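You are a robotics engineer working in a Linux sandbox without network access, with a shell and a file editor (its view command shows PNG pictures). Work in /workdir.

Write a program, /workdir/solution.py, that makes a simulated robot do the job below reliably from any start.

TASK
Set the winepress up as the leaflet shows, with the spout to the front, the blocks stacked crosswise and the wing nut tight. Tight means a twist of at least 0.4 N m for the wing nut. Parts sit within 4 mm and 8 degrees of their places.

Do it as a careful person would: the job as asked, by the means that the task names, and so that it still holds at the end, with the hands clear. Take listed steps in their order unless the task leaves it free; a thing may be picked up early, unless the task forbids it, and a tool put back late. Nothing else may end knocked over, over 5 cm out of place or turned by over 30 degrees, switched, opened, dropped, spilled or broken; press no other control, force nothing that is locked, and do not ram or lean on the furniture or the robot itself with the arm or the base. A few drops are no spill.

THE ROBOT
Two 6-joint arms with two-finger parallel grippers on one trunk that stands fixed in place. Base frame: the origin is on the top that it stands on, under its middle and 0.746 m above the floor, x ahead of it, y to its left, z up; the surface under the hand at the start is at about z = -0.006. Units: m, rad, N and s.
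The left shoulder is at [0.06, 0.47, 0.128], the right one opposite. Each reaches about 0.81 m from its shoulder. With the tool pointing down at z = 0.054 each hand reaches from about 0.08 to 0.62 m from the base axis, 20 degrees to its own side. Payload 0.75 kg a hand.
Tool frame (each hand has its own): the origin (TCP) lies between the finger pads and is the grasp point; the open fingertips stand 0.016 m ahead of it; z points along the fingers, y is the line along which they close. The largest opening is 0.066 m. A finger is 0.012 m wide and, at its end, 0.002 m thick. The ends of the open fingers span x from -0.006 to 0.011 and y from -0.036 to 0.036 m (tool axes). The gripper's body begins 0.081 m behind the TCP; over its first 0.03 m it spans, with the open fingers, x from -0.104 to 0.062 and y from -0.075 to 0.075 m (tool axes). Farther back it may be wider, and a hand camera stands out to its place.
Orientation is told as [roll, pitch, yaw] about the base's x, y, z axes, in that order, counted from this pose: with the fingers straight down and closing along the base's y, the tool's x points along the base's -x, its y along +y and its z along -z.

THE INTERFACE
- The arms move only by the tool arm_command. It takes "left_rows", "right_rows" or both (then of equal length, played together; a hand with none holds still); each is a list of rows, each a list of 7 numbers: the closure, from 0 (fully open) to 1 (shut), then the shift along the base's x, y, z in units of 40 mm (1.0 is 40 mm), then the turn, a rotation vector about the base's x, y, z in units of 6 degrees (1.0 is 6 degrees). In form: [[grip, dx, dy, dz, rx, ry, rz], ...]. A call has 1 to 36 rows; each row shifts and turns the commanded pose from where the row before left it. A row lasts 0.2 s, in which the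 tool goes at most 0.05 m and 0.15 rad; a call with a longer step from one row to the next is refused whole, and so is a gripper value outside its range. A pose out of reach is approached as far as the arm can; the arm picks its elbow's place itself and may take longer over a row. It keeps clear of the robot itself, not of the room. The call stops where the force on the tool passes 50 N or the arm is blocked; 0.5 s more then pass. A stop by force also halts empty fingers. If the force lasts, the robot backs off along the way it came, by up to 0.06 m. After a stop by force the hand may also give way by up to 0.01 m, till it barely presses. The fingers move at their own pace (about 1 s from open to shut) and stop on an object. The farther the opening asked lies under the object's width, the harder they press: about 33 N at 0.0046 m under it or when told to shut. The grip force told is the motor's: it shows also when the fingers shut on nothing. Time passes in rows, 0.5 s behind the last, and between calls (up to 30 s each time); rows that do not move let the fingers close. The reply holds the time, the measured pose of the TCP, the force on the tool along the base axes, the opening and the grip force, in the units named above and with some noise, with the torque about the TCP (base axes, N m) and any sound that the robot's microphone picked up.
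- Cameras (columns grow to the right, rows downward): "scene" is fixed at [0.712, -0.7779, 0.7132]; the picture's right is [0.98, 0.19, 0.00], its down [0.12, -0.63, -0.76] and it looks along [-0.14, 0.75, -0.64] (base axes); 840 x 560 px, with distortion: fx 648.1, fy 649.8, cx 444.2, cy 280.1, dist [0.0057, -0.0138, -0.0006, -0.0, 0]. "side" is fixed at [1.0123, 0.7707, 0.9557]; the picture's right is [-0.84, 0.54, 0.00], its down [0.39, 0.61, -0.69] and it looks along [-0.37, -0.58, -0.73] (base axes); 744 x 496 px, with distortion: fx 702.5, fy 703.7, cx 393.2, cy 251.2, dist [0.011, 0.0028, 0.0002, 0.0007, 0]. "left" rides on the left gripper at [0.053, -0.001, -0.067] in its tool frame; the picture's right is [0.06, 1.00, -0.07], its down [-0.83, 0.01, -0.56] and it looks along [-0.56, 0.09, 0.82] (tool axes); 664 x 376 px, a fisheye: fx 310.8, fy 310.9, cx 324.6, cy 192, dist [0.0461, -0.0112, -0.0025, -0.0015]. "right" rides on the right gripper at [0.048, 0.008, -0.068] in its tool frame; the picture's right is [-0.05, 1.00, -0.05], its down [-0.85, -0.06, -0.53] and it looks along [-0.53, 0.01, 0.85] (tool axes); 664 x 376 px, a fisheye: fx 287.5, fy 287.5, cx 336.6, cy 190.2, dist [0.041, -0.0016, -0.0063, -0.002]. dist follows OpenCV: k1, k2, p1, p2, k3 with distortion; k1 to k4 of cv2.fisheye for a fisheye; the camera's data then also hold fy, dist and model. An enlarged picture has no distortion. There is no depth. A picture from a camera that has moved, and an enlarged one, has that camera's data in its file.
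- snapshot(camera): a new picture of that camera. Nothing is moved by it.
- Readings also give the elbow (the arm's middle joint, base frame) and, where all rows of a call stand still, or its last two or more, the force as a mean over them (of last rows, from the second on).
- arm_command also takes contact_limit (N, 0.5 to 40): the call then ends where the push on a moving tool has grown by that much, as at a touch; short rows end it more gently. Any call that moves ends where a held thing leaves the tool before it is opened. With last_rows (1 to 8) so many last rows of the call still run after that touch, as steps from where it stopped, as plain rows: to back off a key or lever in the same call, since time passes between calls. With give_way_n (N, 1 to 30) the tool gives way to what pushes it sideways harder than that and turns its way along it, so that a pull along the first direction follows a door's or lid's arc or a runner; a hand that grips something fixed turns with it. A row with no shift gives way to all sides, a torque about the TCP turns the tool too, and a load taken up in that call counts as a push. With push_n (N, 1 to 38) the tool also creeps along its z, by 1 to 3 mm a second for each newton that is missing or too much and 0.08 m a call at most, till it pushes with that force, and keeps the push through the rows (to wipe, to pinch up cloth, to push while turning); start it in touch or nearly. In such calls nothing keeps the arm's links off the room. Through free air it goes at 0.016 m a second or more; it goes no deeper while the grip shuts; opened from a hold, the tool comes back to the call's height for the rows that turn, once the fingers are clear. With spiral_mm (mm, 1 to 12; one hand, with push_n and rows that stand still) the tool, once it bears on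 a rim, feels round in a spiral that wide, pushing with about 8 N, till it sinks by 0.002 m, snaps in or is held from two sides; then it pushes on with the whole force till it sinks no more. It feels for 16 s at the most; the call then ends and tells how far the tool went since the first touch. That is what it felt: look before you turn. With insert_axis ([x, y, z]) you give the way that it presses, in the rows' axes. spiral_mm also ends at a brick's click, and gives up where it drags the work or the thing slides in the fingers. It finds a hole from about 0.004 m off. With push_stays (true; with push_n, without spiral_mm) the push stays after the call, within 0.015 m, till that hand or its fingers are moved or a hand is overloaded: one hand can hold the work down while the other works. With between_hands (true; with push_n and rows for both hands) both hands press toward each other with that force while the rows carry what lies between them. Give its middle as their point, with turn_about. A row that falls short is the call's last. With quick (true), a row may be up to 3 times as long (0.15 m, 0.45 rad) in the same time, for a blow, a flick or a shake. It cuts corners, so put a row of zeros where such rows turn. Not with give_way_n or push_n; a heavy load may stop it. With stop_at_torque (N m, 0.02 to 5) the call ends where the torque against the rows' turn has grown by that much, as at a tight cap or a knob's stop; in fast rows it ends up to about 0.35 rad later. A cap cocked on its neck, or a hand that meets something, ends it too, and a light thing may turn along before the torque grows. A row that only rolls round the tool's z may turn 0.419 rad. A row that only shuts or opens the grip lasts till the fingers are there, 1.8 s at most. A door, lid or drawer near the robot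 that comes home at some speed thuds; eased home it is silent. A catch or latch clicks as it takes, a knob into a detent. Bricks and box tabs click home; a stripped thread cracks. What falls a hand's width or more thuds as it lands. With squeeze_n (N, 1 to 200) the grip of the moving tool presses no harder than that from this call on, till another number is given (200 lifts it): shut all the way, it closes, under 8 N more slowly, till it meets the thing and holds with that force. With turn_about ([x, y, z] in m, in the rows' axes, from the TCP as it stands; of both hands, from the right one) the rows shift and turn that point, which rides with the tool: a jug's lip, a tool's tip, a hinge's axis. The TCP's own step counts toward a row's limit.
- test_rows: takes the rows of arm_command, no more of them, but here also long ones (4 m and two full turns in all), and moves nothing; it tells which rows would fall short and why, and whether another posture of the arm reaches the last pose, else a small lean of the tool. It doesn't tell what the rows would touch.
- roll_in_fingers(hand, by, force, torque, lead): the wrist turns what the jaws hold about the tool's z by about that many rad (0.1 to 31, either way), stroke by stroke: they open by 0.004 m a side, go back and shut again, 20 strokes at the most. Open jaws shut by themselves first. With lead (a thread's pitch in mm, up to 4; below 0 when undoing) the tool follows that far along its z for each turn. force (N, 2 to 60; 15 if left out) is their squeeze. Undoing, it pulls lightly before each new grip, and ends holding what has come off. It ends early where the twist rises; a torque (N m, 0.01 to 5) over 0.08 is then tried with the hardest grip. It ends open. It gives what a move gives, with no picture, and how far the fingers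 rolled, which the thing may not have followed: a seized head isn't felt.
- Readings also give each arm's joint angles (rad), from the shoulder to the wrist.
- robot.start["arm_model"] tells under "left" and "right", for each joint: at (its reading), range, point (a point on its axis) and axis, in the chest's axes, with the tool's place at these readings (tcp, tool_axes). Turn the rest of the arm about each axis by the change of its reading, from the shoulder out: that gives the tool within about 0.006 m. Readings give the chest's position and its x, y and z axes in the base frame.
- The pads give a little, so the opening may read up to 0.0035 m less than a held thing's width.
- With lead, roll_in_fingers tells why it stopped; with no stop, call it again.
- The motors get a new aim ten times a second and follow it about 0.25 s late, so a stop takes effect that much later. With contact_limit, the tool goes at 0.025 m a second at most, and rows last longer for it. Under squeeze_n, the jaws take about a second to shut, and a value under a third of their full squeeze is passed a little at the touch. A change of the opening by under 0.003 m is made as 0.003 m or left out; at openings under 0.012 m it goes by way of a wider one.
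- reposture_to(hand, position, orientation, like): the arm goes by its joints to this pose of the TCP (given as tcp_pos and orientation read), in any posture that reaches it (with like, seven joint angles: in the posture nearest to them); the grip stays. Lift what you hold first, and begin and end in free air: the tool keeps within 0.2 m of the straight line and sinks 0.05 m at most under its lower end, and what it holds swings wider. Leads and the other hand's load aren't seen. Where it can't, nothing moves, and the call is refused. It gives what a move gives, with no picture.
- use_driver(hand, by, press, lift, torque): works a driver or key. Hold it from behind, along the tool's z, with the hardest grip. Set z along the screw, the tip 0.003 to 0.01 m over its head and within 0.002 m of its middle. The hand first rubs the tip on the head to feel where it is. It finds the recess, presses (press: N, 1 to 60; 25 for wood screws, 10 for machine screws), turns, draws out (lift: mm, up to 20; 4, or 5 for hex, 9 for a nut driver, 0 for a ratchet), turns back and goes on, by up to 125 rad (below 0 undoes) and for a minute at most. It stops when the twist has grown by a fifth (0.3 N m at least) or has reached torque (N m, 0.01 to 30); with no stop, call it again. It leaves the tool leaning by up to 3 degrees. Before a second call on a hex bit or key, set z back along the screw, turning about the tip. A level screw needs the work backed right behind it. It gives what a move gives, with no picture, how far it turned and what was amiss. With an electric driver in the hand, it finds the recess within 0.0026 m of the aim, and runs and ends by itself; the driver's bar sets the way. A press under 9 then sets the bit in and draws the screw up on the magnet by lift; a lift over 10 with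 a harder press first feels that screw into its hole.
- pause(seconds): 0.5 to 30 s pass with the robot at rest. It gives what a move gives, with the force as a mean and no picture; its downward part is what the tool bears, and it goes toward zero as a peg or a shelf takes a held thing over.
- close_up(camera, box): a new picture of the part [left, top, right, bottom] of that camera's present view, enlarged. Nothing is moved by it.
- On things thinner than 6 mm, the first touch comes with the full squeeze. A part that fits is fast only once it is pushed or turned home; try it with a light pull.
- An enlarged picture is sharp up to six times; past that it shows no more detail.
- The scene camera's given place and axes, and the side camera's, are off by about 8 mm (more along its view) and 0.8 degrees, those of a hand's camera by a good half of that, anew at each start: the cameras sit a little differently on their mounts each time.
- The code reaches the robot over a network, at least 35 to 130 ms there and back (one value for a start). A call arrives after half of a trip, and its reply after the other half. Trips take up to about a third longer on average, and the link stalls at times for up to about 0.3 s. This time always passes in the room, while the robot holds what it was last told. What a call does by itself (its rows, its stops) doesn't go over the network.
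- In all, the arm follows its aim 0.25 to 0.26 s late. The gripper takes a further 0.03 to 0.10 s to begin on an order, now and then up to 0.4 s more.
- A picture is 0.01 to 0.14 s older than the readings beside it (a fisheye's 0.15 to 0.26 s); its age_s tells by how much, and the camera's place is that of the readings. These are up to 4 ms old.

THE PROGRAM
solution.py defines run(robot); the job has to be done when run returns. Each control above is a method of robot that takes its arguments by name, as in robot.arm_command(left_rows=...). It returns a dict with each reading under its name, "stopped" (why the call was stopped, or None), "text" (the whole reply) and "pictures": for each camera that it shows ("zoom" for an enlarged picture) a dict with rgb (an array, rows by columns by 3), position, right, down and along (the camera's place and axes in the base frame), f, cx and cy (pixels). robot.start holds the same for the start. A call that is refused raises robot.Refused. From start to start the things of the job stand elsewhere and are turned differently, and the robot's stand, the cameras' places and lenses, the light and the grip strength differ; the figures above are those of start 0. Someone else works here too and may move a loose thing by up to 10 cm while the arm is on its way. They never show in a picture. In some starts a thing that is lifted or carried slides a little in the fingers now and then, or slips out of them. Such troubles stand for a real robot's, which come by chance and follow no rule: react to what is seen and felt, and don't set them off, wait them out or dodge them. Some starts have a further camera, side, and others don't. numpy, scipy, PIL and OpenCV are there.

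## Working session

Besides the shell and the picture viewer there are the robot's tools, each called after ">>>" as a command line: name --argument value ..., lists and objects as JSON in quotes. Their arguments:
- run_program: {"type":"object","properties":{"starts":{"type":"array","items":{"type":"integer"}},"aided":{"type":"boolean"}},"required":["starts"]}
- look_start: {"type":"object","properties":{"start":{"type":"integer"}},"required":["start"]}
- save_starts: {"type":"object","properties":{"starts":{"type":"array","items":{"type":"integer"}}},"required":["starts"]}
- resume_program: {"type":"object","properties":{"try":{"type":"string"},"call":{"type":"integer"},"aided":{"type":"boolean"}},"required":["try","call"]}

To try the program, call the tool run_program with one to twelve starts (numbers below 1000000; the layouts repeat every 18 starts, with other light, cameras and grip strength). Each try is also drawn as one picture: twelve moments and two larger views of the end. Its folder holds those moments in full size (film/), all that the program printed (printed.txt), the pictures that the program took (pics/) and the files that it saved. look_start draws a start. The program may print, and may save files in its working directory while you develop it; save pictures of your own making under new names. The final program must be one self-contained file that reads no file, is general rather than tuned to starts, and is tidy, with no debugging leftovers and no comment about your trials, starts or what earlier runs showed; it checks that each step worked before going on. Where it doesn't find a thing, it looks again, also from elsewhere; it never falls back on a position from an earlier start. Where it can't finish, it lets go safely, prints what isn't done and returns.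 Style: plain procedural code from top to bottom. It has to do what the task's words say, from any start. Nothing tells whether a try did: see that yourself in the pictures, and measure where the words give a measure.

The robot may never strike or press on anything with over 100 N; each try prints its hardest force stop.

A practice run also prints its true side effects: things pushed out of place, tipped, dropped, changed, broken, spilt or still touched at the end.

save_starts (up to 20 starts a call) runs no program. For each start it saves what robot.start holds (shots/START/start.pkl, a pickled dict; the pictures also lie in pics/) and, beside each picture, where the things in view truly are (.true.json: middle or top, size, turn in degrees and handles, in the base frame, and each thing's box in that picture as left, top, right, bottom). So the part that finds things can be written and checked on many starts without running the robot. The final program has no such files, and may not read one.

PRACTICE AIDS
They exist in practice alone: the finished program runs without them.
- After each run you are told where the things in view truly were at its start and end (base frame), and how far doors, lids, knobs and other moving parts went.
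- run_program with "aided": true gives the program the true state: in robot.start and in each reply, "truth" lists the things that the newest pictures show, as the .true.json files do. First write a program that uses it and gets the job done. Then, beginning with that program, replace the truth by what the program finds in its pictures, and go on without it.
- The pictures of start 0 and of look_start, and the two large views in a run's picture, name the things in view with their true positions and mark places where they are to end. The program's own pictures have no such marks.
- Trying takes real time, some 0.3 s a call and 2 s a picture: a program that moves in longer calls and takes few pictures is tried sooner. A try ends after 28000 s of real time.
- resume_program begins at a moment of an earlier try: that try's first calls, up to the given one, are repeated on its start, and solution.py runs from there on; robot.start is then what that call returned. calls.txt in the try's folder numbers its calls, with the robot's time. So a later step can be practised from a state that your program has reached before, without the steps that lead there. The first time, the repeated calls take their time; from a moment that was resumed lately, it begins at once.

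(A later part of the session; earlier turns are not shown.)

```bash
cd /workdir && cat src/z_run.py; cat dev/fake.py | head -150
```

```text
# ---------------------------------------------------------------- the job

# For each round of looking: how far ahead and how far to its own side each hand goes.
OVERVIEWS = (((0.39, 0.17), (0.39, 0.42)), ((0.42, 0.29), (0.41, 0.54)), ((0.31, 0.13), (0.33, 0.35)))
JOB = {"pan": "the pan", "basket": "the basket", "moon": "the half moons", "lower": "the lower blocks",
       "upper": "the upper blocks", "plate": "the plate", "nut": "the wing nut"}


def overviews(spots):
    """Pictures of the board from above, taken by the free hands."""
    views = []
    for hand in HANDS:
        for ahead, aside in spots:
            pose = frame((ahead, np.sign(SHOULDER[hand][1]) * aside, 0.28)) @ pointing(0, 4 * DEG)
            joints = joints_for(hand, pose)
            if not held(hand) and np.isfinite(strain(joints, 0)) and arms_apart(hand, joints[None], read_joints(other(hand))) > 0.05:
                travel(hand, pose)
                open_to(hand, FULL_OPENING)
                views.append(picture(hand))
    return views


def find_things(near, far):
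    """Finds what is missing. The things that show best from far serve to tell where the near pictures were taken."""
    present, first = state["reply"], not known(["stand"])
    for what in ("stand", "basket", "pan", "block") if first else ():
        discover(what, far, 0.55)
    for view in near:
        note(view["reply"])
        learn(view)
    for name in known(PARTS) if first else ():
        del state["belief"][name]
    for what in SEARCHES:
        discover(what, near + far, SURE_MATCH)
    note(present)


def survey():
    """Looks over the table, from other places each round, until all things are found."""
    for spots in OVERVIEWS:
        if len(known()) == len(THINGS):
            return
        near = overviews(spots)
        far = list(filter(None, [picture("scene", np.array([0.5, aside, 0.02]), 0.22) for aside in (-0.3, 0, 0.3)]))
        find_things(near, far)
        if known(["stand"]) and len(known(THINGS[:2])) < 2:
            views = [picture("scene")] + near
            for hand in HANDS:
                stand_by(hand, [tool(other(hand))])
                views.append(picture(hand))
            present = state["reply"]
            find_board(views[1:] + far)
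            find_leaflet(views)
            note(present)
    for name in THINGS[2::-1]:
        if not known([name]):
            raise Trouble(f"the {name} is not to be found")


def find_front():
    """Turns the stand's axes so that the FRONT label lies along -y. Where two gaps have no label, it is in the third."""
    seen = [np.full(3, np.nan)]
    for swing in (0, 15, 30):
        for hand in HANDS:
            stand_by(hand, [tool(other(hand))], swing * DEG)
        views = filter(None, [picture(camera, middle_of("stand"), 0.12) for camera in (*HANDS, "scene")])
        views = [view for view in views if learn(view).get("stand", 0) >= GOOD_MATCH]
        check_places(HANDS[0])
        check_turn("stand", views)
        seen += [paleness(view) for view in views]
        pale = np.ma.median(np.ma.masked_invalid(seen), 0).filled(1.35)
        if pale.max() - np.median(pale) > 0.12:
            state["belief"]["stand"] = place("stand") @ about(Z, pale.argmax() * 120 * DEG)
            return
    raise Trouble("the stand's front does not show")


def way_down(name):
    """How far a part is over whatever is below it. The spindle does not stop it."""
    foot = apply(place("stand"), skin("stand")[norm(skin("stand")[:, :2]) > 0.008])
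    tree, way = cKDTree(np.vstack([obstacles(name, "stand").data, foot])), 0.0
    while clearance(apply(raised(place(name), -way), skin(name)), tree, 0.003).min() > 0.0015:
        way += 0.0015
    return way


def let_fall(name):
    """Supposes that a part which has left the fingers lies on whatever was below it."""
    hand_over(name, None)
    state["belief"][name] = raised(place(name), -way_down(name))
    loosen([name], JUMP, middle_of(name))


def set_down(hand):
    """Lowers the held part to whatever is below it, and lets go."""
    glide(hand, raised(tool(hand), -way_down(held(hand))), 0.005)
    let_go(hand)


def adopt(name, hand):
    """Leaves a part be that has gone down the spindle to its place by itself."""
    for slot in vacant(name) if name == next(filter(vacant, SEAT), None) else ():
        for goal in [goal for goal in slot if sits_well(name, goal)][:1]:
            review(name, hand, name, goal)


def recover():
    """After a mishap: shuns the last grip, frees the hands, and finds what is no longer where it was."""
    state["tried"] += state["tried"][-1:]
    for hand in HANDS:
        name = held(hand)
        if name and not holds(hand, name):
            let_fall(name)
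        elif name and way_off(name) > 0.015 and too_heavy(hand, tool(hand)):
            set_down(hand)
        elif name:
            continue
        if state["closure"][hand] == 1:
            open_to(hand, reading(hand, "finger_gap") + 0.012)
        if least_room(hand, read_joints(hand)[None], FULL_OPENING, obstacles())[0] < 0.006:
            back_off(hand)
        if name and sees(name, hand, other(hand), "scene"):
            adopt(name, hand)
        elif name:
            del state["belief"][name]
    survey()
    if state["seats"] and "nut" not in stack():
        unseat(misplaced())


def attempt(step, *arguments):
    """Does a step. After a mishap it puts things in order and tries again, a few times."""
    for count in range(10):
        try:
            if count:
                recover()
            return step(*arguments)
        except (Trouble, state["robot"].Refused) as trouble:
            reason = str(trouble)
            print(f"Mishap: {reason}.")
    raise Trouble(reason)


def withdraw():
    """Puts away what is still in a hand, or failing that sets it straight down, and parks both hands."""
    for hand in filter(held, HANDS):
        try:
            move_aside(held(hand), place("stand")[:3, 3])
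        except Trouble:
            for holder in filter(held, HANDS):
                set_down(holder)
    for hand in HANDS if known(["stand"]) else ():
        stand_by(hand, [tool(other(hand))])


def left_undone(torque):
    """What is not as the leaflet shows."""
    if state["seats"]:
        for name in misplaced():
            del state["seats"][name]
    return [f"{what} in place" for step, what in JOB.items() if vacant(step)] + ([] if torque > TIGHT else ["the wing nut tight"])


def run(robot):
    begin(robot)
    for hand in HANDS:
        fit(prepared(state["lenses"][hand], hand), fingers(hand))
    torque = 0.0
    try:
        attempt(survey)
        attempt(slide_between_arms)
        attempt(find_front)
        for step, what in JOB.items():
            attempt(fill, step)
            if vacant(step):
                raise Trouble(f"{what} will not sit right")
        torque = attempt(tighten)
    except Trouble as trouble:
        print(f"Giving up: {trouble}.")
    try:
        attempt(withdraw)
    except Trouble as trouble:
        print(f"The hands are not clear: {trouble}.")
    undone = left_undone(torque)
    print(f"Not done: {', '.join(undone)}." if undone else f"The winepress is set up, and its wing nut took {torque:.2f} N m.")
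# fake.py N...: runs the whole program with perfect arms and sight (planning and control flow only)
exec(open('dev/off.py').read())
class Refused(Exception): pass
def setq(h,q):
    p=links(h,q)[2]; r={k:v for k,v in state['reply'].items() if k not in HANDS}
    state['reply']=dict(r,**{f'{h}_tcp_pos':p[:3,3],f'{h}_orientation':Rotation.from_matrix((p@FINGERS_DOWN)[:3,:3]).as_euler('xyz'),f'{h}_joint angles':np.insert(q*JOINT_SIGNS[h],2,0)})
def drive(h,path): assert np.isfinite(np.array(path)).all(),'nan path'; setq(h,np.array(path[-1])); N[0]+=1
def send(h,steps):
    state['reply']=dict(state['reply'],**{f'{h}_finger_gap':max((1-state['closure'][h])*.066,WIDTHS[kind(G[0])][0]*scale()-.001 if G[0] else 0)})
_grasp=grasp; G=[None]; N=[0]; OUT=[]
def grasp(n,h,g):
    G[0]=n; OUT.append(f"{'>' if carrier(n) else n[:2]}{h[0].upper()}{np.degrees(np.arccos(min(1,-g[2,2]))):.0f}")
    q=joints_for(h,np.array([place(n)@g,backed_off(place(n)@g)])); 
    for k in known(THINGS[1:]):
        if k!=n:
            c,r=body(h,q,opening_for(n)); d=(cKDTree(apply(place(k),skin(k))).query(c)[0]-r).min()
            if d<.006 and n not in stack(): OUT.append(f'<{k[:2]}{"*"*(k in stack())}{d*1e3:.0f}>')
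    try: _grasp(n,h,g)
    finally: G[0]=None
_put_down=put_down
def put_down(*a): OUT.append('~'); _put_down(*a)
_best=best_plan
def best_plan(*a):
    r=_best(*a)
    if r[0]>4: OUT.append('(%.1f)'%r[0])
    return r
def picture(c,*a): return dict(camera=c,reply=state['reply'])
def learn(v,*a):
    m=dict.fromkeys(known(THINGS[2:]),.7); state['matches'].update(m); return m
def fit(*a): pass
def jumped(*a): return {}
def best_turned(n,p,v,*a):
    if n!='nut' or n in stack(): return p
    OUT.append('point'); h=min(HANDS,key=lambda h:norm(p[:3,3]-SHOULDER[h])); return p@about(Z,bearing(h,p[:3,3])-heading(p))
def prepared(*a): pass
def weigh(h): pass
def paleness(v): return [2,1,1]
def find_things(*a):
    state['belief']['size'][0]=s
    for k in THINGS[2:]:
        if not known([k]): assume(k,best_turned(k,T[k][0],0) if state['pushes'] else T[k][0],[.001]*6)
def find_board(v): assume('board',T['board'][0],[.001]*6)
def find_leaflet(v): assume('leaflet',T['leaflet'][0],[.001]*6)
TW=[0]
def nut_torque(h): return max(0,-(difference(place('nut'),place('plate'))[2]-.023*scale())/PITCH/DEG*.012)
def fake(n):
    global T,s
    st,T,s=start_of(n); t=time.time(); OUT.clear(); N[0]=TW[0]=0
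    run(types.SimpleNamespace(start=st,Refused=Refused)); _print(n,*OUT,N[0],'moves %.0fs'%(time.time()-t),flush=True)
_print=print
def print(a): OUT.append('OK' if 'is set up' in a else '['+a+']')
exec(open(os.environ['PATCH']).read() if 'PATCH' in os.environ else '')
if __name__=='__main__':
    for n in sys.argv[1:]: fake(int(n))
```

```bash
cd /workdir && export OMP_NUM_THREADS=1 OPENBLAS_NUM_THREADS=1 && sed -i "s/'%.3f\/%.0f'/'%.3f\/%.1f\/%.0f'/; s/place('basket')\[2,2\])))))/place('basket')[2,2]))),1e3*place('basket')[2,3]))/" tmp/heavy.py && cat tmp/heavy.py && PATCH=tmp/heavy.py timeout 500 python3 dev/fake.py 9 12 15; grep -n "def holding" -A14 src/*.py; grep -n "def overload" -A10 src/*.py
```

```text
def weigh(h):
    if held(h)=='basket': state['mass']['basket']=.8
_d=drive
def drive(h,p):
    _d(h,p)
    if held(h)=='basket' and from_spindle('basket')<.03: OUT.append('%.3f/%.1f/%.0f'%(read_joints(h)[1],np.degrees(np.arccos(min(1,place('basket')[2,2]))),1e3*place('basket')[2,3]))
for k in ('moon','lower','upper','plate','nut'): del JOB[k]
def tighten(): return 1
9 stR52 paR37 <mo6> baL52 (8.8) 0.286/6.0/244 0.332/0.0/223 0.328/0.0/203 0.339/0.0/151 0.379/0.0/100 0.442/0.0/48 0.448/0.0/44 OK 44 moves 25s
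12 stR52 paR45 baL52 (12.1) ~ (8.6) baL52 (7.8) (5.5) >R52 0.232/6.0/240 0.276/0.0/220 0.275/0.0/200 0.292/0.0/149 0.336/0.0/98 0.402/0.0/47 0.409/0.0/43 OK 60 moves 25s
15 stL52 paR45 >L45 baL45 0.164/6.0/246 0.214/0.0/226 0.208/0.0/206 0.216/0.0/154 0.253/0.0/102 0.314/0.0/50 0.320/0.0/46 OK 50 moves 20s
src/f_plan.py:39:def holding(hand, pose):
src/f_plan.py-40-    """The tool's pose that gives the held part this pose."""
src/f_plan.py-41-    return pose @ inverse(state["belief"][held(hand)])
src/f_plan.py-42-
src/f_plan.py-43-
src/f_plan.py-44-def hover_height(name, goal):
src/f_plan.py-45-    """How far over its place, given in the stand's axes, a part is lined up."""
src/f_plan.py-46-    if kind(name) == "moon":
src/f_plan.py-47-        return 0.027
src/f_plan.py-48-    return SPINDLE_TOP * scale() - goal[2, 3] + 0.007 if norm(goal[:2, 3]) < 0.008 else 0.012
src/f_plan.py-49-
src/f_plan.py-50-
src/f_plan.py-51-def backed_off(pose):
src/f_plan.py-52-    """From where a hand looks at its grip before it takes it, and where it goes after letting go."""
src/f_plan.py-53-    return raised(pose, 0.025) @ frame(Z * -0.045)
src/f_plan.py:61:def overload(joints, mass):
src/f_plan.py-62-    """A cost that grows as lifting this mass takes the shoulder to the end of its strength."""
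src/f_plan.py-63-    upper, fore, pose = links("left", joints)
src/f_plan.py-64-    elbow, wrist, tcp = [norm((at - upper)[..., :2, 3]) for at in (fore, fore @ frame(X * FOREARM), pose)]
src/f_plan.py-65-    return np.fmax((7 * elbow + 15 * wrist + (4 + 11.8 * mass) * tcp - 15) / 0.4, 0) ** 2
src/f_plan.py-66-
src/f_plan.py-67-
src/f_plan.py-68-def strains(poses, rise, mass, spare):
src/f_plan.py-69-    """The strain for each hand at tool poses and on the way up from them."""
src/f_plan.py-70-    ways, result = (poses, backed_off(poses), *[raised(poses, height) for height in np.arange(rise, 0, -0.07)]), []
src/f_plan.py-71-    for hand in HANDS:
```

```bash
cd /workdir && export OMP_NUM_THREADS=1 OPENBLAS_NUM_THREADS=1 && python3 - <<'E'
p='src/e_motion.py'; s=open(p).read()
s=s.replace('''def tilted_out(hand, pose):
    """A pose tilted away from the shoulder by each of a few small angles. That brings the wrist nearer."""
    return nudged(pose, EASINGS[:, None] * np.r_''','''def tilted_out(hand, pose, angles):
    """A pose tilted so that the fingers point farther away from the shoulder, by each of these angles. That brings the wrist nearer."""
    return nudged(pose, angles[:, None] * np.r_''')
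s=s.replace("poses, wanted = tilted_out(hand, pose), 6","poses, wanted = tilted_out(hand, pose, EASINGS), 6")
open(p,'w').write(s)
p='src/g_skills.py'; s=open(p).read()
s=s.replace("holding(hand, tilted_out(hand, pose))","holding(hand, tilted_out(hand, pose, -EASINGS / 4))")
open(p,'w').write(s)
E
grep -n "tilted_out" src/*.py; PATCH=tmp/heavy.py timeout 500 python3 dev/fake.py 9 12 15
```

```text
src/e_motion.py:185:def tilted_out(hand, pose, angles):
src/e_motion.py:197:    poses, wanted = tilted_out(hand, pose, EASINGS), 6 * DEG * too_heavy(hand, pose)
src/g_skills.py:223:        targets = holding(hand, tilted_out(hand, pose, -EASINGS / 4))
9 stR52 paR37 <mo6> baL52 (8.8) 0.286/6.0/244 0.332/0.0/223 0.331/0.3/203 0.339/0.0/151 0.379/0.0/100 0.442/0.0/48 0.448/0.0/44 OK 44 moves 25s
12 stR52 paR45 baL52 (12.1) ~ (8.6) baL52 (7.8) (5.5) >R52 0.232/6.0/240 0.276/0.0/220 0.275/0.0/200 0.292/0.0/149 0.336/0.0/98 0.402/0.0/47 0.409/0.0/43 OK 60 moves 25s
15 stL52 paR45 >L45 baL45 0.164/6.0/246 0.214/0.0/226 0.213/0.4/205 0.216/0.0/154 0.253/0.0/102 0.314/0.0/50 0.320/0.0/46 OK 50 moves 19s
```

```bash
cd /workdir && export OMP_NUM_THREADS=1 OPENBLAS_NUM_THREADS=1 && rm -rf tmp/src_bak13 && cp -r src tmp/src_bak13 && python3 build.py dev/tools.py dev/hooks.py && python3 -c "import ast;ast.parse(open('solution.py').read())" && wc -l solution.py
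```

```text
2333 solution.py
```

>>> run_program --starts '[111,117,1848,1923]' --aided true

```text
start 111: the program ran to its end; ended at 1194 s after 714 calls; force stops 0; side effects: none; picture: runs/055_start111/film.png
truly, at the start (base frame, m): winepress stand middle [0.456, -0.024, 0.11], turned -3.0 degrees; juice pan middle [0.397, -0.271, 0.017], turned 124.0 degrees; pulp basket middle [0.433, 0.183, 0.04], turned -66.0 degrees; half moon board middle [0.317, -0.407, 0.017], turned -37.0 degrees; half moon board middle [0.555, -0.423, 0.017], turned -141.0 degrees; press block middle [0.544, 0.118, 0.013], turned 0.0 degrees; press block middle [0.554, 0.16, 0.013], turned 1.0 degrees; press block middle [0.545, 0.2, 0.013], turned -2.0 degrees; press block middle [0.549, 0.31, 0.013], turned -138.0 degrees; pressure plate middle [0.375, 0.389, 0.008], turned -144.0 degrees; wing nut middle [0.562, -0.216, 0.019], turned -34.0 degrees; winepress leaflet middle [0.171, -0.053, 0.123], turned 87.0 degrees; winepress work board middle [0.463, -0.048, -0.003], turned 88.0 degrees
truly, at the end (base frame, m): winepress stand middle [0.414, 0.027, 0.11], turned 7.0 degrees; juice pan middle [0.418, -0.005, 0.05], turned 7.0 degrees; pulp basket middle [0.417, 0.008, 0.078], turned 7.0 degrees; half moon board middle [0.392, 0.006, 0.112], turned -173.0 degrees; half moon board middle [0.44, 0.012, 0.112], turned 7.0 degrees; press block middle [0.413, 0.03, 0.137], turned 9.0 degrees; press block middle [0.419, -0.013, 0.137], turned -172.0 degrees; press block middle [0.395, 0.005, 0.157], turned -82.0 degrees; press block middle [0.439, 0.013, 0.157], turned 98.0 degrees; pressure plate middle [0.418, 0.007, 0.178], turned -106.0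 degrees; wing nut middle [0.417, 0.008, 0.207], turned -122.0 degrees; winepress leaflet middle [0.171, -0.053, 0.123], turned 87.0 degrees; winepress work board middle [0.462, -0.047, -0.003], turned 88.0 degrees
The winepress is set up, and its wing nut took 0.72 N m.

start 117: the program ran to its end; ended at 1250 s after 763 calls; force stops 0; side effects: none; picture: runs/055_start117/film.png
truly, at the start (base frame, m): winepress stand middle [0.451, -0.058, 0.112], turned 105.0 degrees; juice pan middle [0.463, -0.235, 0.022], turned -136.0 degrees; pulp basket middle [0.403, 0.158, 0.045], turned -93.0 degrees; half moon board middle [0.427, -0.408, 0.023], turned 55.0 degrees; half moon board middle [0.591, -0.281, 0.023], turned -162.0 degrees; press block middle [0.522, 0.101, 0.018], turned -38.0 degrees; press block middle [0.525, 0.174, 0.018], turned 8.0 degrees; press block middle [0.556, 0.221, 0.018], turned 158.0 degrees; press block middle [0.535, 0.292, 0.018], turned 142.0 degrees; pressure plate middle [0.319, 0.32, 0.019], turned 168.0 degrees; wing nut middle [0.596, -0.109, 0.025], turned -110.0 degrees; winepress leaflet middle [0.206, -0.112, 0.129], turned 90.0 degrees; winepress work board middle [0.49, -0.044, 0.002], turned 95.0 degrees
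truly, at the end (base frame, m): winepress stand middle [0.424, -0.03, 0.112], turned 108.0 degrees; juice pan middle [0.453, -0.02, 0.055], turned 109.0 degrees; pulp basket middle [0.442, -0.024, 0.081], turned -71.0 degrees; half moon board middle [0.45, -0.047, 0.115], turned -72.0 degrees; half moon board middle [0.434, 0.0, 0.115], turned 109.0 degrees; press block middle [0.421, -0.03, 0.139], turned -71.0 degrees; press block middle [0.461, -0.018, 0.139], turned -71.0 degrees; press block middle [0.448, -0.044, 0.158], turned 19.0 degrees; press block middle [0.435, -0.002, 0.158], turned 19.0 degrees; pressure plate middle [0.442, -0.023, 0.179], turned 83.0 degrees; wing nut middle [0.441, -0.024, 0.207], turned -93.0 degrees; winepress leaflet middle [0.206, -0.112, 0.129], turned 90.0 degrees; winepress work board middle [0.49, -0.043, 0.002], turned 95.0 degrees
The winepress is set up, and its wing nut took 0.72 N m.

start 1848: the program ran to its end; ended at 1537 s after 929 calls; force stops 0; side effects: none; picture: runs/055_start1848/film.png
truly, at the start (base frame, m): winepress stand middle [0.554, -0.023, 0.11], turned -107.0 degrees; juice pan middle [0.403, -0.363, 0.02], turned 12.0 degrees; pulp basket middle [0.451, 0.172, 0.043], turned -88.0 degrees; half moon board middle [0.631, -0.229, 0.021], turned 155.0 degrees; half moon board middle [0.58, -0.422, 0.017], turned -29.0 degrees; press block middle [0.615, 0.153, 0.017], turned 11.0 degrees; press block middle [0.565, 0.229, 0.017], turned 5.0 degrees; press block middle [0.576, 0.267, 0.017], turned 4.0 degrees; press block middle [0.571, 0.322, 0.017], turned 147.0 degrees; pressure plate middle [0.445, 0.368, 0.018], turned 158.0 degrees; wing nut middle [0.641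, -0.127, 0.023], turned 120.0 degrees; winepress leaflet middle [0.2, -0.045, 0.128], turned 89.0 degrees; winepress work board middle [0.526, -0.003, 0.001], turned 94.0 degrees
truly, at the end (base frame, m): winepress stand middle [0.484, -0.013, 0.11], turned -114.0 degrees; juice pan middle [0.457, -0.001, 0.053], turned -113.0 degrees; pulp basket middle [0.468, -0.006, 0.079], turned -113.0 degrees; half moon board middle [0.459, -0.027, 0.112], turned -113.0 degrees; half moon board middle [0.479, 0.016, 0.112], turned 67.0 degrees; press block middle [0.487, -0.013, 0.136], turned -113.0 degrees; press block middle [0.448, 0.003, 0.136], turned -113.0 degrees; press block middle [0.46, -0.024, 0.155], turned -23.0 degrees; press block middle [0.476, 0.013, 0.155], turned 156.0 degrees; pressure plate middle [0.467, -0.006, 0.175], turned 58.0 degrees; wing nut middle [0.467, -0.006, 0.202], turned -171.0 degrees; winepress leaflet middle [0.2, -0.045, 0.128], turned 89.0 degrees; winepress work board middle [0.526, -0.002, 0.001], turned 94.0 degrees
Mishap: out of the left arm's reach.
Mishap: out of the left arm's reach.
Mishap: out of the left arm's reach.
The winepress is set up, and its wing nut took 0.66 N m.

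start 1923: the program ran to its end; ended at 1268 s after 755 calls; force stops 0; side effects: none; picture: runs/055_start1923/film.png
truly, at the start (base frame, m): winepress stand middle [0.477, 0.055, 0.114], turned 94.0 degrees; juice pan middle [0.498, -0.132, 0.023], turned 87.0 degrees; pulp basket middle [0.402, 0.252, 0.046], turned -171.0 degrees; half moon board middle [0.461, -0.336, 0.024], turned 77.0 degrees; half moon board middle [0.614, -0.3, 0.024], turned 90.0 degrees; press block middle [0.546, 0.208, 0.019], turned 8.0 degrees; press block middle [0.53, 0.264, 0.019], turned -151.0 degrees; press block middle [0.532, 0.326, 0.019], turned 16.0 degrees; press block middle [0.544, 0.389, 0.019], turned -170.0 degrees; pressure plate middle [0.307, 0.436, 0.018], turned 66.0 degrees; wing nut middle [0.654, -0.037, 0.026], turned -81.0 degrees; winepress leaflet middle [0.193, 0.063, 0.131], turned 93.0 degrees; winepress work board middle [0.515, 0.05, 0.004], turned 98.0 degrees
truly, at the end (base frame, m): winepress stand middle [0.462, 0.061, 0.114], turned 93.0 degrees; juice pan middle [0.493, 0.061, 0.056], turned 93.0 degrees; pulp basket middle [0.48, 0.062, 0.083], turned -87.0 degrees; half moon board middle [0.479, 0.085, 0.117], turned 92.0 degrees; half moon board middle [0.48, 0.038, 0.117], turned -88.0 degrees; press block middle [0.458, 0.061, 0.141], turned -91.0 degrees; press block middle [0.501, 0.063, 0.141], turned 92.0 degrees; press block middle [0.479, 0.082, 0.16], turned 1.0 degrees; press block middle [0.48, 0.04, 0.16], turned -179.0 degrees; pressure plate middle [0.479, 0.061, 0.181], turned -85.0 degrees; wing nut middle [0.48, 0.062, 0.209], turned -47.0 degrees; winepress leaflet middle [0.193,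 0.063, 0.131], turned 93.0 degrees; winepress work board middle [0.515, 0.05, 0.004], turned 98.0 degrees
Mishap: the left arm stopped: stopped in row 7 (left hand): the held thing left the tool; the commanded pose is now the measured one.
The winepress is set up, and its wing nut took 0.74 N m.
```

```bash
cd /workdir && export OMP_NUM_THREADS=1 OPENBLAS_NUM_THREADS=1 && python3 dev/judge.py 055; grep -n -B12 -A6 "Mishap" runs/055_start1848/printed.txt | cut -c1-220 | head -120
```

```text
055_start111 OK  pa 0.9 ba 0.8 mo 1.3 mo 1.2 lo 1.0/2 lo 1.0 up 2.5 up 0.9 pl 2.3 nu 0.7 gap 0.6 2186s
055_start117 OK  pa 0.8 ba 0.5 mo 1.7 mo 1.1 lo 0.9 lo 1.0 up 2.0 up 0.7 pl 1.3 nu 0.7 gap 0.4 2420s
055_start1848 OK  pa 1.2 ba 1.0 mo 1.4 mo 2.2 lo 1.3 lo 0.5 up 1.6 up 0.9 pl 1.3 nu 0.5 gap -0.2 2741s
055_start1923 OK  pa 1.7 ba 0.6 mo 0.9 mo 1.9 lo 1.2/4 lo 1.0 up 1.5/2 up 1.9/2 pl 1.9 nu 0.6 gap 0.2 2403s
1:Mishap: out of the left arm's reach.
2:Mishap: out of the left arm's reach.
3:Mishap: out of the left arm's reach.
4-The winepress is set up, and its wing nut took 0.66 N m.
```

```bash
cd /workdir && export OMP_NUM_THREADS=1 OPENBLAS_NUM_THREADS=1 && cat dev/trace.py | head -30; cat dev/hooks.py | head -70
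```

```text
# true places of the stack in each picture, printed where they change
exec(open('/workdir/dev/off.py').read())
d='runs/'+sys.argv[1]; c0,c1=int(sys.argv[2]),int(sys.argv[3])
restore(d[5:],'end'); s=scale(); last=None
for f in sorted(glob.glob(d+'/p[01]*.pkl')):
    c=int(f[-8:-4])
    if c0<=c<=c1:
        D=pickle.load(open(f,'rb'))
        if not D['truth'] or not any(t['name']=='winepress stand' for t in D['truth']): continue
        T=true_poses(D['truth'],s)[0]
        S=inverse(T['stand'][0])
        o=' '.join(f"{k[:2]}({(S@p)[0,3]*1e3:.0f},{(S@p)[1,3]*1e3:.0f},{(S@p)[2,3]*1e3:.0f} y{heading(S@p)/DEG:.0f})" for k,(p,t) in sorted(T.items(),key=lambda a:(round((S@a[1][0])[2,3],2),(S@a[1][0])[:2,3].sum())) if k not in('stand','board') and norm((S@p)[:2,3])<.06)
        o='st %s %.0f '%((T['stand'][0][:2,3]*1e3).round(),heading(T['stand'][0])/DEG)+o
        if o!=last: print(c,D['view']['camera'],o)
        last=o
import pickle,time,traceback,os
LOGF=open('log.txt','w'); COUNT=[0]; CALLS=[0]; TRUTH=[None]; T0=time.time()
np.set_printoptions(precision=1,suppress=True,linewidth=220)
def log(*a): print(f"c{CALLS[0]} t{state['reply']['time']:.0f}",*a,file=LOGF,flush=True)
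def mm(d): return np.r_[d[:3]*1e3,d[3:]/DEG]
def dump(name,**more):
    s={k:v for k,v in state.items() if k not in('robot','lenses','reply','views')}; s['reply']={k:v for k,v in state['reply'].items() if k not in('pictures','truth')}
    pickle.dump(dict(state=s,truth=TRUTH[0],**more),open(name+'.pkl','wb'))
ROWS=open('rows.pkl','wb')
class Spy:
    def __init__(s,r): s.r=r; s.start=r.start; s.Refused=r.Refused; TRUTH[0]=r.start.get('truth')
    def __getattr__(s,n):
        def call(**kw):
            r=getattr(s.r,n)(**kw); CALLS[0]+=1
            if n in('snapshot','close_up'): TRUTH[0]=r.get('truth')
            for k in r:
                if 'sound' in k or 'heard' in k: log('SOUND',r[k])
            if n=='arm_command': pickle.dump((CALLS[0],kw,{k:v for k,v in r.items() if k not in('pictures','truth','text')},{h:held(h) for h in HANDS}),ROWS); ROWS.flush()
            if r['stopped']: log('STOPPED',r['stopped'])
            return r
        return call
def wrap(name,after=None,before=None):
    f=globals()[name]
    def g(*a,**k):
        if before: before(*a,**k)
        r=f(*a,**k)
        if after: after(r,*a,**k)
        return r
    globals()[name]=g
def _pic(v,*a,**k):
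    if v: n=f"p{CALLS[0]:04d}"; cv2.imwrite(n+'.png',v['rgb'][...,::-1]); dump(n,view={k:x for k,x in v.items() if k not in('rgb','reply','across','down','directions')})
wrap('picture',_pic)
def versus(name):
    if not TRUTH[0] or not any(t['name']=='winepress stand' for t in TRUTH[0]): return ''
    T=true_poses(TRUTH[0],S0[0])[0]; c=[k for k in T if kind(k)==kind(name)]
    if not c: return ''
    rel=inverse(place('stand'))@place(name); back=inverse(T['stand'][0]); mid=np.array([v[1] for v in TRUE.values() if v[0]==kind(name)][0])*S0[0]/1e3
    k=min(c,key=lambda k:norm(apply(back@T[k][0],mid)-apply(rel,mid))); t=back@T[k][0]
    return f"| {name} true {apply(t,mid)*1e3-t[:3,:3]@mid*1e3} y{heading(t)/DEG:.0f} t{T[k][1]} err {(apply(rel,mid)-apply(t,mid))*1e3} y{wrapped(heading(rel)-heading(t),np.pi)/DEG:.0f} t{np.arccos(min(rel[2,2],1))/DEG:.0f}"
FOCUS=['stand']; S0=[1]
wrap('learn',lambda m,v,*a:log('  look',v['camera'],' '.join(f"{k.replace('finger','f').replace(' ','')[:6]}:{x*100:.0f}" for k,x in m.items()),versus(FOCUS[0]) if len(known(['stand',FOCUS[0]]))==2 else ''))
wrap('glide',lambda r,h,p,*a:log('  glide',h,mm(difference(tool(h),p))))
wrap('travel',lambda r,h,p:log('  travel',h,mm(difference(tool(h),p))))
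wrap('open_to',lambda r,h,o:o==0 and log('  shut',h,reading(h,'finger_gap')))
def _pick(n,h,g): FOCUS[0]=n; log('PICK',n,h,'at',place(n)[:3,3]*1e3,'grip',apply(g,PAD)*1e3,'tilt %.0f'%(np.arccos(-g[2,2])/DEG),'wall %.0f'%(time.time()-T0))
wrap('pick',before=_pick)
wrap('jumped',lambda r,n,*a:r and log('JUMP',n,mm(difference(r[n],state['belief'][n]))))
wrap('best_turned',lambda r,n,p,v,*a:n in state['belief'] and log('TURN',n,mm(difference(r,p))[5].round()))
wrap('best_plan',lambda r,n,*a:log('PLAN %.1f'%r[0],r[1],n,'goal' if r[4] is not None else r[3] is not None and r[3][:3,3]*1e3))
wrap('weigh',lambda r,h:log(' mass %.3f'%state['mass'][kind(held(h))]))
for _n in ('hold_out','put_on','put_down','let_go','line_up'): wrap(_n,before=lambda *a,_n=_n:log(' '+_n))
wrap('sinks',lambda r,h,g,z:log(' sinks',r,'%.1f'%(z*1e3)))
wrap('sits_well',lambda r,n,g,age=0:(age<1 or not r) and log('SITS',r,n,mm(difference(place(n),on_stand(g))),versus(n)))
wrap('fill',before=lambda s:(log('STEP',s),dump('step_'+s,call=CALLS[0])))
_run=run
def run(robot):
    pickle.dump({k:v for k,v in robot.start.items()},open('start.pkl','wb'))
    if robot.start.get('truth') and any(t['name']=='winepress stand' for t in robot.start['truth']): S0[0]=true_poses(robot.start['truth'])[1]
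    try: _run(Spy(robot))
    except Exception as e: log('FAILED',traceback.format_exc()); print('FAILED',repr(e))
    log('END wall %.0f'%(time.time()-T0)); dump('end',call=CALLS[0])
def tyaw(n): return [(t['centre'][2],t['yaw'],t['tilt']) for t in TRUTH[0] or [] if t['name']==n]
for _n in ('tighten',): wrap(_n,before=lambda *a,_n=_n:(log('STEP',_n),dump('step_'+_n,call=CALLS[0])))
DRV=open('drives.pkl','wb')
def _drv(r,h,path): pickle.dump(dict(c=CALLS[0],h=h,path=np.array(path),q=read_joints(h),aim=state['aim'][h],tau=motor_torques(h),held=held(h),w=weight(h),by=[f.name for f in traceback.extract_stack()]),DRV); DRV.flush()
wrap('drive',_drv)
def stack_truth():
    if not TRUTH[0] or not any(t['name']=='winepress stand' for t in TRUTH[0]): return ''
    T=true_poses(TRUTH[0],S0[0])[0]; S=inverse(T['stand'][0])
    return ' '.join(f"{k[:2]}({(S@p)[0,3]*1e3:.0f},{(S@p)[1,3]*1e3:.0f} y{heading(S@p)/DEG:.0f})" for k,(p,t) in sorted(T.items(),key=lambda a:(round((S@a[1][0])[2,3],2),(S@a[1][0])[:2,3].sum())) if k not in('stand','board') and norm((S@p)[:2,3])<.06)
```

```bash
cd /workdir && grep -n "RECOVER\|TROUBLE\|Trouble\|reach" runs/055_start1848/log.txt | head; grep -v "look\|glide\|travel" runs/055_start1848/log.txt | cut -c1-200 | head -90
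```

```text
47:c45 t101 SLID [-70.  10.   0.] went [-65.   9.  -1.   0.  -0.  -4.] reach [0.629, 0.619] [([0.487, -0.015], -110.0, 0)]
171:c138 t262 PRINT Mishap: out of the left arm's reach.
172:c138 t262 RECOVER
218:c169 t324 PRINT Mishap: out of the left arm's reach.
219:c169 t324 RECOVER
281:c201 t379 PRINT Mishap: out of the left arm's reach.
282:c201 t379 RECOVER
c18 t49 SURVEY missing [] s 0.955/0.956 [-2.  2.  1.] front 121 wall 229
c18 t49 PLAN 2.2 left block 2 goal
c18 t49 PLAN 1.5 left block 2 goal
c18 t49 PLAN 1.0 left block 1 goal
c18 t49 PLAN 0.6 left block 1 goal
c20 t70 JUMP stand [ 0.3  0.   0.   0.  -0.   0.3]
c30 t86   shut right 0.0104
c36 t93 JUMP stand [-0.3 -0.2  0.1  0.  -0.  -0.4]
c45 t101 SLID [-70.  10.   0.] went [-65.   9.  -1.   0.  -0.  -4.] reach [0.629, 0.619] [([0.487, -0.015], -110.0, 0)]
c45 t101 SURVEY missing [] s 0.957/0.956 [ 0.  2. -0.] front 120 wall 312
c53 t111 TURN stand 0.0
c53 t111 SURVEY missing [] s 0.957/0.956 [ 0.  2. -0.] front 0 wall 327
c53 t111 STEP pan
c53 t111 PLAN 0.4 right pan goal
c53 t111 PICK pan right at [ 404.  -349.8    6. ] grip [62.6 36.1 14.8] tilt 45 wall 327
c60 t125   shut right 0.0028
c61 t128  mass 0.106
c62 t128 PLAN 0.6 right pan goal
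c62 t128  put_on
c67 t144 TURN pan 0.0
c67 t144  line_up
c72 t148 TURN pan 0.0
c75 t153  sinks True 159.8
c78 t157  sinks True 107.5
c81 t161  sinks True 55.3
c84 t165  sinks True 3.0
c86 t169  let_go
c92 t175 TURN pan 0.0
c92 t175 SITS True pan [-0.7  1.3 -0.1  0.   0.  -0.2] | pan true [-1.  -1.6 32.1] y-0 t0 err [-0.   0.5  0.4] y-0 t0
c92 t175 STEP basket
c92 t175 PLAN 5.6 left basket [451.6 174.2   7.5]
c95 t185 PICK basket left at [451.2 174.1   7.1] grip [42.6 24.6 65. ] tilt 27 wall 454
c103 t199   shut left 0.0032
c104 t201  mass 0.578
c105 t201 PLAN 5.6 left basket [449.9 174.7   7.6]
c105 t201  put_down
c113 t220  let_go
c118 t226 PLAN 2.8 left basket goal
c118 t226 PICK basket left at [448.9 175.1   7.7] grip [ 24.6 -42.6  65. ] tilt 52 wall 516
c128 t246   shut left 0.0044
c129 t249  mass 0.559
c133 t249 JUMP basket [-1.5  0.6  0.1 -0.6 -1.2  0.8]
c133 t249 TURN basket 0.0
c133 t249 PLAN 0.4 left basket goal
c133 t249  put_on
c138 t262 JUMP basket [-10.5   4.9   8.4  -0.3  -9.4   5.1]
c138 t262 TURN basket 0.0
c138 t262  line_up
c138 t262 PRINT Mishap: out of the left arm's reach.
c138 t262 RECOVER
c138 t262 SURVEY missing [] s 0.957/0.956 [ 1.  2. -0.] front 0 wall 568
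c141 t262 TURN pan 0.0
c141 t262 MISPLACED [] pa(-1,-2 y-0) ba(9,10 y175)
c141 t262 STEP basket
c141 t262 PLAN 7.3 left basket [465.  272.    7.6]
c141 t262  put_down
c147 t280  let_go
c152 t285 PLAN 3.7 left basket goal
c152 t285 PICK basket left at [463.6 271.2   7.7] grip [-24.6  42.6  65.1] tilt 52 wall 607
c162 t308   shut left 0.004
c163 t310  mass 0.536
c164 t310 JUMP basket [ 6.  -8.9  3.7  2.  -1.2 -8.6]
c164 t310 PLAN 0.1 left basket goal
c164 t310  put_on
c169 t324 JUMP basket [-15.5   9.9   8.5  -9.2 -11.8   1.6]
c169 t324 TURN basket 0.0
c169 t324  line_up
c169 t324 PRINT Mishap: out of the left arm's reach.
c169 t324 RECOVER
c169 t324 SURVEY missing [] s 0.957/0.956 [ 0.  2. -0.] front 0 basket [0. 0. 1.] y10 wall 661
c172 t324 TURN pan 0.0
c172 t324 MISPLACED [] pa(-1,-2 y-0) ba(7,8 y-7)
c172 t324 STEP basket
c172 t324 PLAN 6.4 left basket [473.5 162.5   7.6]
c172 t324  put_down
c177 t341  let_go
c182 t347 PLAN 5.2 left basket [349.8   0.1 260. ]
c182 t347 PICK basket left at [472.2 162.4   7.4] grip [ 34.8 -34.8  65.1] tilt 52 wall 700
c192 t364   shut left 0.004
c193 t366  mass 0.619
c197 t366 JUMP basket [ 9.4  4.  -8.5  0.7 -1.3  3.8]
c197 t366 TURN basket 15.0
c197 t366 JUMP basket [-0.  -0.3  0.4 -0.6 -0.5 -0.9]
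c197 t366 PLAN 5.6 left basket goal
c197 t366  put_on
c201 t379 JUMP basket [-10.9  -1.2  13.6   3.2 -10.4   2.5]
c201 t379 TURN basket -9.0
c201 t379  line_up
c201 t379 PRINT Mishap: out of the left arm's reach.
c201 t379 RECOVER
```

```bash
cd /workdir && export OMP_NUM_THREADS=1 OPENBLAS_NUM_THREADS=1 && grep -v "look\|glide\|travel" runs/055_start1848/log.txt | cut -c1-200 | sed -n 90,135p; cat > tmp/q1848.py <<'E'
exec(open('dev/off.py').read())
np.set_printoptions(precision=2,suppress=True,linewidth=200)
f=open('runs/055_start1848/drives.pkl','rb')
while True:
    try: d=pickle.load(f)
    except EOFError: break
    if d['held']=='basket' and 'travel' in d['by']:
        print(d['c'],d['h'],d['by'][-6:-2])
        for q in list(d['path'][::4])+[d['q']]:
            p=links(d['h'],q)[2]; print('   ',q,p[:3,3],'tilt %.0f'%(np.arccos(-p[2,2])/DEG),'yz %.2f'%p[2,1])
E
python3 tmp/q1848.py | head -120
```

```text
c201 t379 RECOVER
c201 t379 SURVEY missing [] s 0.957/0.956 [ 0.  2. -0.] front 0 wall 752
c204 t379 TURN pan 0.0
c204 t379 MISPLACED [] pa(-1,-2 y-0) ba(7,16 y5)
c204 t379 STEP basket
c204 t379 PLAN 8.5 left basket [473.4 162.8   7.5]
c204 t379  put_down
c209 t394  let_go
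c214 t400 PLAN 5.5 left basket goal
c214 t400 PICK basket left at [473.  164.1   7.5] grip [-24.6  42.6  65.1] tilt 52 wall 789
c222 t413   shut left 0.004
c223 t415  mass 0.639
c224 t415 PLAN 3.9 left basket goal
c224 t415  put_on
c228 t422 JUMP basket [ 0.1 -3.5  1.5  1.9 -1.  -3.4]
c228 t422 TURN basket 0.0
c228 t422  line_up
c235 t430 TURN basket 0.0
c238 t433  sinks True 156.0
c241 t437  sinks True 105.0
c244 t441  sinks True 54.0
c247 t445  sinks True 3.0
c248 t447  let_go
c254 t452 TURN basket 0.0
c254 t452 TURN pan 0.0
c254 t452 SITS True basket [-0.1 -0.5 -0.2  0.   0.  -0.3] | basket true [ 1.1  0.6 35.7] y-0 t0 err [-0.6 -0.5  0.6] y-0 t0
c254 t452 STEP moon
c254 t452 PLAN 3.3 right moon 1 [371.2   0.4 260. ]
c257 t460 PICK moon 1 right at [ 654.3 -236.3    6.9] grip [23.9 21.1 23. ] tilt 45 wall 880
c265 t473   shut right 0.012
c266 t475  mass 0.038
c267 t475 PLAN 2.8 right moon 1 [371.2   0.4 260. ]
c267 t475  hold_out
c271 t485 PLAN 1.2 left moon 1 goal
c271 t485 PICK moon 1 left at [372.3   1.4 261.9] grip [ 23.9 -21.1  23. ] tilt 45 wall 909
c279 t497   shut left 0.012
c283 t503 PLAN 0.5 left moon 1 goal
c286 t508  put_on
c290 t516  line_up
c298 t523  sinks True 10.0
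c301 t526  sinks True 2.0
c302 t528  let_go
c308 t533 TURN basket 0.0
c308 t533 SITS True moon 1 [ 0.6  0.1 -0.2  0.1 -0.1  0.1] | moon 1 true [ 0.2  0.2 90.2] y-0 t0 err [-0.4  0.4  0.5] y0 t0
c308 t533 PLAN 4.0 right moon 2 [328.8  -0.4 260. ]
c311 t540 PICK moon 2 right at [ 561.6 -405.4    5.7] grip [ 23.9 -21.1  23. ] tilt 45 wall 987
106 left ['put_down', 'carry', 'g', 'travel']
    [-0.82  0.26  1.65  0.52  1.15 -1.51] [0.43 0.21 0.13] tilt 28 yz 0.00
    [-0.79  0.24  1.59  0.43  1.21 -1.29] [0.43 0.21 0.15] tilt 24 yz 0.04
    [-0.73  0.25  1.58  0.3   1.17 -0.93] [0.43 0.21 0.14] tilt 18 yz 0.07
    [-0.67  0.27  1.56  0.16  1.14 -0.58] [0.44 0.2  0.13] tilt 13 yz 0.04
    [-0.61  0.28  1.54  0.03  1.1  -0.22] [0.45 0.2  0.13] tilt 13 yz -0.02
    [-0.56  0.3   1.53 -0.11  1.06  0.14] [0.46 0.2  0.13] tilt 16 yz -0.07
    [-0.5   0.31  1.51 -0.25  1.03  0.49] [0.48 0.2  0.13] tilt 21 yz -0.08
    [-0.45  0.34  1.52 -0.36  0.96  0.78] [0.49 0.2  0.13] tilt 26 yz -0.04
    [-0.44  0.38  1.56 -0.38  0.92  0.82] [0.49 0.2  0.1 ] tilt 25 yz -0.06
135 left ['g', 'put_on', 'g', 'travel']
    [-1.    0.6   1.33  0.92  1.27 -1.72] [0.47 0.12 0.11] tilt 50 yz 0.05
    [-0.95  0.55  1.33  0.73  1.23 -1.37] [0.46 0.12 0.11] tilt 39 yz 0.17
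    [-0.91  0.49  1.33  0.54  1.19 -1.02] [0.45 0.12 0.12] tilt 30 yz 0.19
    [-0.87  0.44  1.33  0.34  1.15 -0.68] [0.44 0.11 0.13] tilt 23 yz 0.13
    [-0.83  0.39  1.33  0.15  1.11 -0.33] [0.44 0.1  0.15] tilt 20 yz 0.04
    [-0.79  0.34  1.33 -0.04  1.06  0.02] [0.43 0.09 0.18] tilt 24 yz -0.03
    [-0.74  0.29  1.33 -0.23  1.02  0.37] [0.43 0.08 0.22] tilt 31 yz -0.04
    [-0.7   0.23  1.33 -0.42  0.98  0.71] [0.43 0.07 0.26] tilt 41 yz 0.03
    [-0.66  0.18  1.33 -0.61  0.94  1.06] [0.43 0.07 0.31] tilt 51 yz 0.18
    [-0.74  0.28  1.19 -0.57  0.9   1.03] [0.43 0.02 0.31] tilt 54 yz 0.23
    [-0.81  0.38  1.05 -0.51  0.92  0.91] [ 0.42 -0.02  0.31] tilt 53 yz 0.20
142 left ['put_down', 'carry', 'g', 'travel']
    [-0.79  0.32  1.13 -0.53  0.91  0.94] [ 0.41 -0.    0.31] tilt 53 yz 0.20
    [-0.74  0.08  1.44 -0.6   0.88  1.05] [0.38 0.06 0.32] tilt 53 yz 0.20
    [-0.61  0.11  1.52 -0.61  1.01  1.31] [0.4  0.11 0.26] tilt 44 yz 0.22
    [-0.49  0.14  1.6  -0.62  1.13  1.57] [0.41 0.16 0.21] tilt 37 yz 0.19
    [-0.36  0.17  1.68 -0.63  1.25  1.84] [0.41 0.22 0.17] tilt 35 yz 0.14
    [-0.24  0.2   1.76 -0.64  1.38  2.1 ] [0.39 0.27 0.14] tilt 37 yz 0.09
    [-0.15  0.33  1.71 -0.64  1.39  2.24] [0.42 0.3  0.1 ] tilt 38 yz 0.08
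    [-0.15  0.34  1.69 -0.64  1.41  2.23] [0.42 0.3  0.1 ] tilt 39 yz 0.07
166 left ['g', 'put_on', 'g', 'travel']
    [-0.82  0.67  1.17  0.87  1.6  -1.93] [0.5  0.22 0.12] tilt 52 yz 0.00
    [-0.85  0.65  1.1   0.79  1.65 -1.76] [0.49 0.2  0.15] tilt 48 yz 0.09
    [-0.84  0.59  1.13  0.66  1.57 -1.47] [0.48 0.19 0.14] tilt 38 yz 0.21
    [-0.83  0.53  1.16  0.52  1.5  -1.19] [0.47 0.17 0.15] tilt 30 yz 0.24
    [-0.82  0.47  1.19  0.38  1.43 -0.91] [0.45 0.15 0.15] tilt 22 yz 0.20
    [-0.81  0.41  1.23  0.24  1.35 -0.63] [0.44 0.14 0.17] tilt 16 yz 0.11
    [-0.8   0.36  1.26  0.11  1.28 -0.35] [0.43 0.12 0.18] tilt 15 yz 0.02
    [-0.79  0.3   1.29 -0.03  1.21 -0.06] [0.42 0.1  0.2 ] tilt 20 yz -0.05
    [-0.78  0.24  1.32 -0.17  1.13  0.22] [0.41 0.09 0.23] tilt 27 yz -0.07
    [-0.77  0.18  1.35 -0.31  1.06  0.5 ] [0.4  0.07 0.26] tilt 35 yz -0.03
    [-0.76  0.13  1.39 -0.45  0.98  0.78] [0.39 0.06 0.29] tilt 44 yz 0.08
    [-0.76  0.14  1.33 -0.53  0.94  0.97] [0.39 0.04 0.32] tilt 51 yz 0.20
    [-0.81  0.39  1.01 -0.47  0.98  0.87] [ 0.42 -0.02  0.31] tilt 51 yz 0.20
    [-0.8   0.42  0.95 -0.47  1.04  0.83] [ 0.42 -0.02  0.3 ] tilt 49 yz 0.15
173 left ['put_down', 'carry', 'g', 'travel']
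    [-0.79  0.36  1.04 -0.48  1.03  0.85] [ 0.41 -0.    0.31] tilt 49 yz 0.15
    [-0.75  0.1   1.38 -0.54  0.97  0.95] [0.38 0.06 0.31] tilt 49 yz 0.15
    [-0.78  0.16  1.41 -0.34  0.94  0.6 ] [0.4  0.07 0.26] tilt 40 yz 0.04
    [-0.8   0.21  1.44 -0.13  0.91  0.25] [0.41 0.08 0.22] tilt 34 yz 0.01
    [-0.82  0.26  1.47  0.07  0.88 -0.09] [0.43 0.09 0.18] tilt 30 yz 0.03
    [-0.85  0.32  1.5   0.28  0.85 -0.44] [0.44 0.1  0.15] tilt 30 yz 0.06
    [-0.87  0.37  1.53  0.48  0.82 -0.78] [0.46 0.1  0.12] tilt 33 yz 0.07
    [-0.89  0.41  1.55  0.65  0.81 -1.06] [0.46 0.11 0.1 ] tilt 37 yz 0.07
198 left ['g', 'put_on', 'g', 'travel']
    [-0.91  0.27  1.86  1.13  0.93 -1.77] [0.46 0.2  0.12] tilt 53 yz 0.04
    [-0.91  0.17  1.75  1.01  1.03 -1.56] [0.46 0.2  0.19] tilt 53 yz 0.04
    [-0.9   0.15  1.66  0.8   0.99 -1.24] [0.45 0.17 0.21] tilt 46 yz 0.06
    [-0.89  0.14  1.59  0.56  0.9  -0.88] [0.44 0.14 0.22] tilt 41 yz 0.03
    [-0.87  0.14  1.52  0.32  0.81 -0.52] [0.43 0.1  0.24] tilt 42 yz -0.02
    [-0.86  0.13  1.44  0.08  0.72 -0.16] [0.43 0.06 0.28] tilt 49 yz -0.04
    [-0.83  0.19  1.31 -0.12  0.68  0.13] [0.44 0.03 0.32] tilt 56 yz -0.01
    [-0.75  0.41  1.01 -0.2   0.77  0.23] [0.51 0.02 0.31] tilt 56 yz -0.01
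    [-0.74  0.43  0.99 -0.21  0.78  0.23] [0.51 0.02 0.31] tilt 55 yz -0.02
205 left ['put_down', 'carry', 'g', 'travel']
    [-0.72  0.37  1.06 -0.24  0.77  0.27] [0.51 0.03 0.31] tilt 55 yz -0.02
    [-0.63  0.15  1.36 -0.36  0.73  0.42] [0.48 0.1  0.32] tilt 55 yz -0.02
    [-0.55  0.23  1.41 -0.46  0.78  0.67] [0.5  0.13 0.25] tilt 47 yz 0.02
    [-0.46  0.3   1.47 -0.55  0.84  0.92] [0.51 0.16 0.18] tilt 41 yz 0.01
    [-0.4   0.38  1.53 -0.64  0.86  1.14] [0.52 0.18 0.13] tilt 38 yz -0.02
    [-0.39  0.41  1.58 -0.7   0.8   1.21] [0.51 0.18 0.1 ] tilt 38 yz -0.02
225 left ['g', 'put_on', 'g', 'travel']
    [-0.41  0.29  1.83 -1.06  0.94  1.88] [0.42 0.16 0.12] tilt 50 yz 0.06
    [-0.48  0.24  1.69 -0.96  0.94  1.65] [0.43 0.13 0.17] tilt 50 yz 0.09
    [-0.55  0.2   1.55 -0.86  0.94  1.41] [0.43 0.1  0.23] tilt 52 yz 0.11
    [-0.62  0.15  1.41 -0.76  0.94  1.18] [0.42 0.07 0.3 ] tilt 55 yz 0.13
    [-0.73  0.27  1.21 -0.66  0.91  1.  ] [0.42 0.02 0.31] tilt 56 yz 0.14
    [-0.79  0.37  1.09 -0.6   0.88  0.92] [ 0.42 -0.02  0.31] tilt 56 yz 0.14
```

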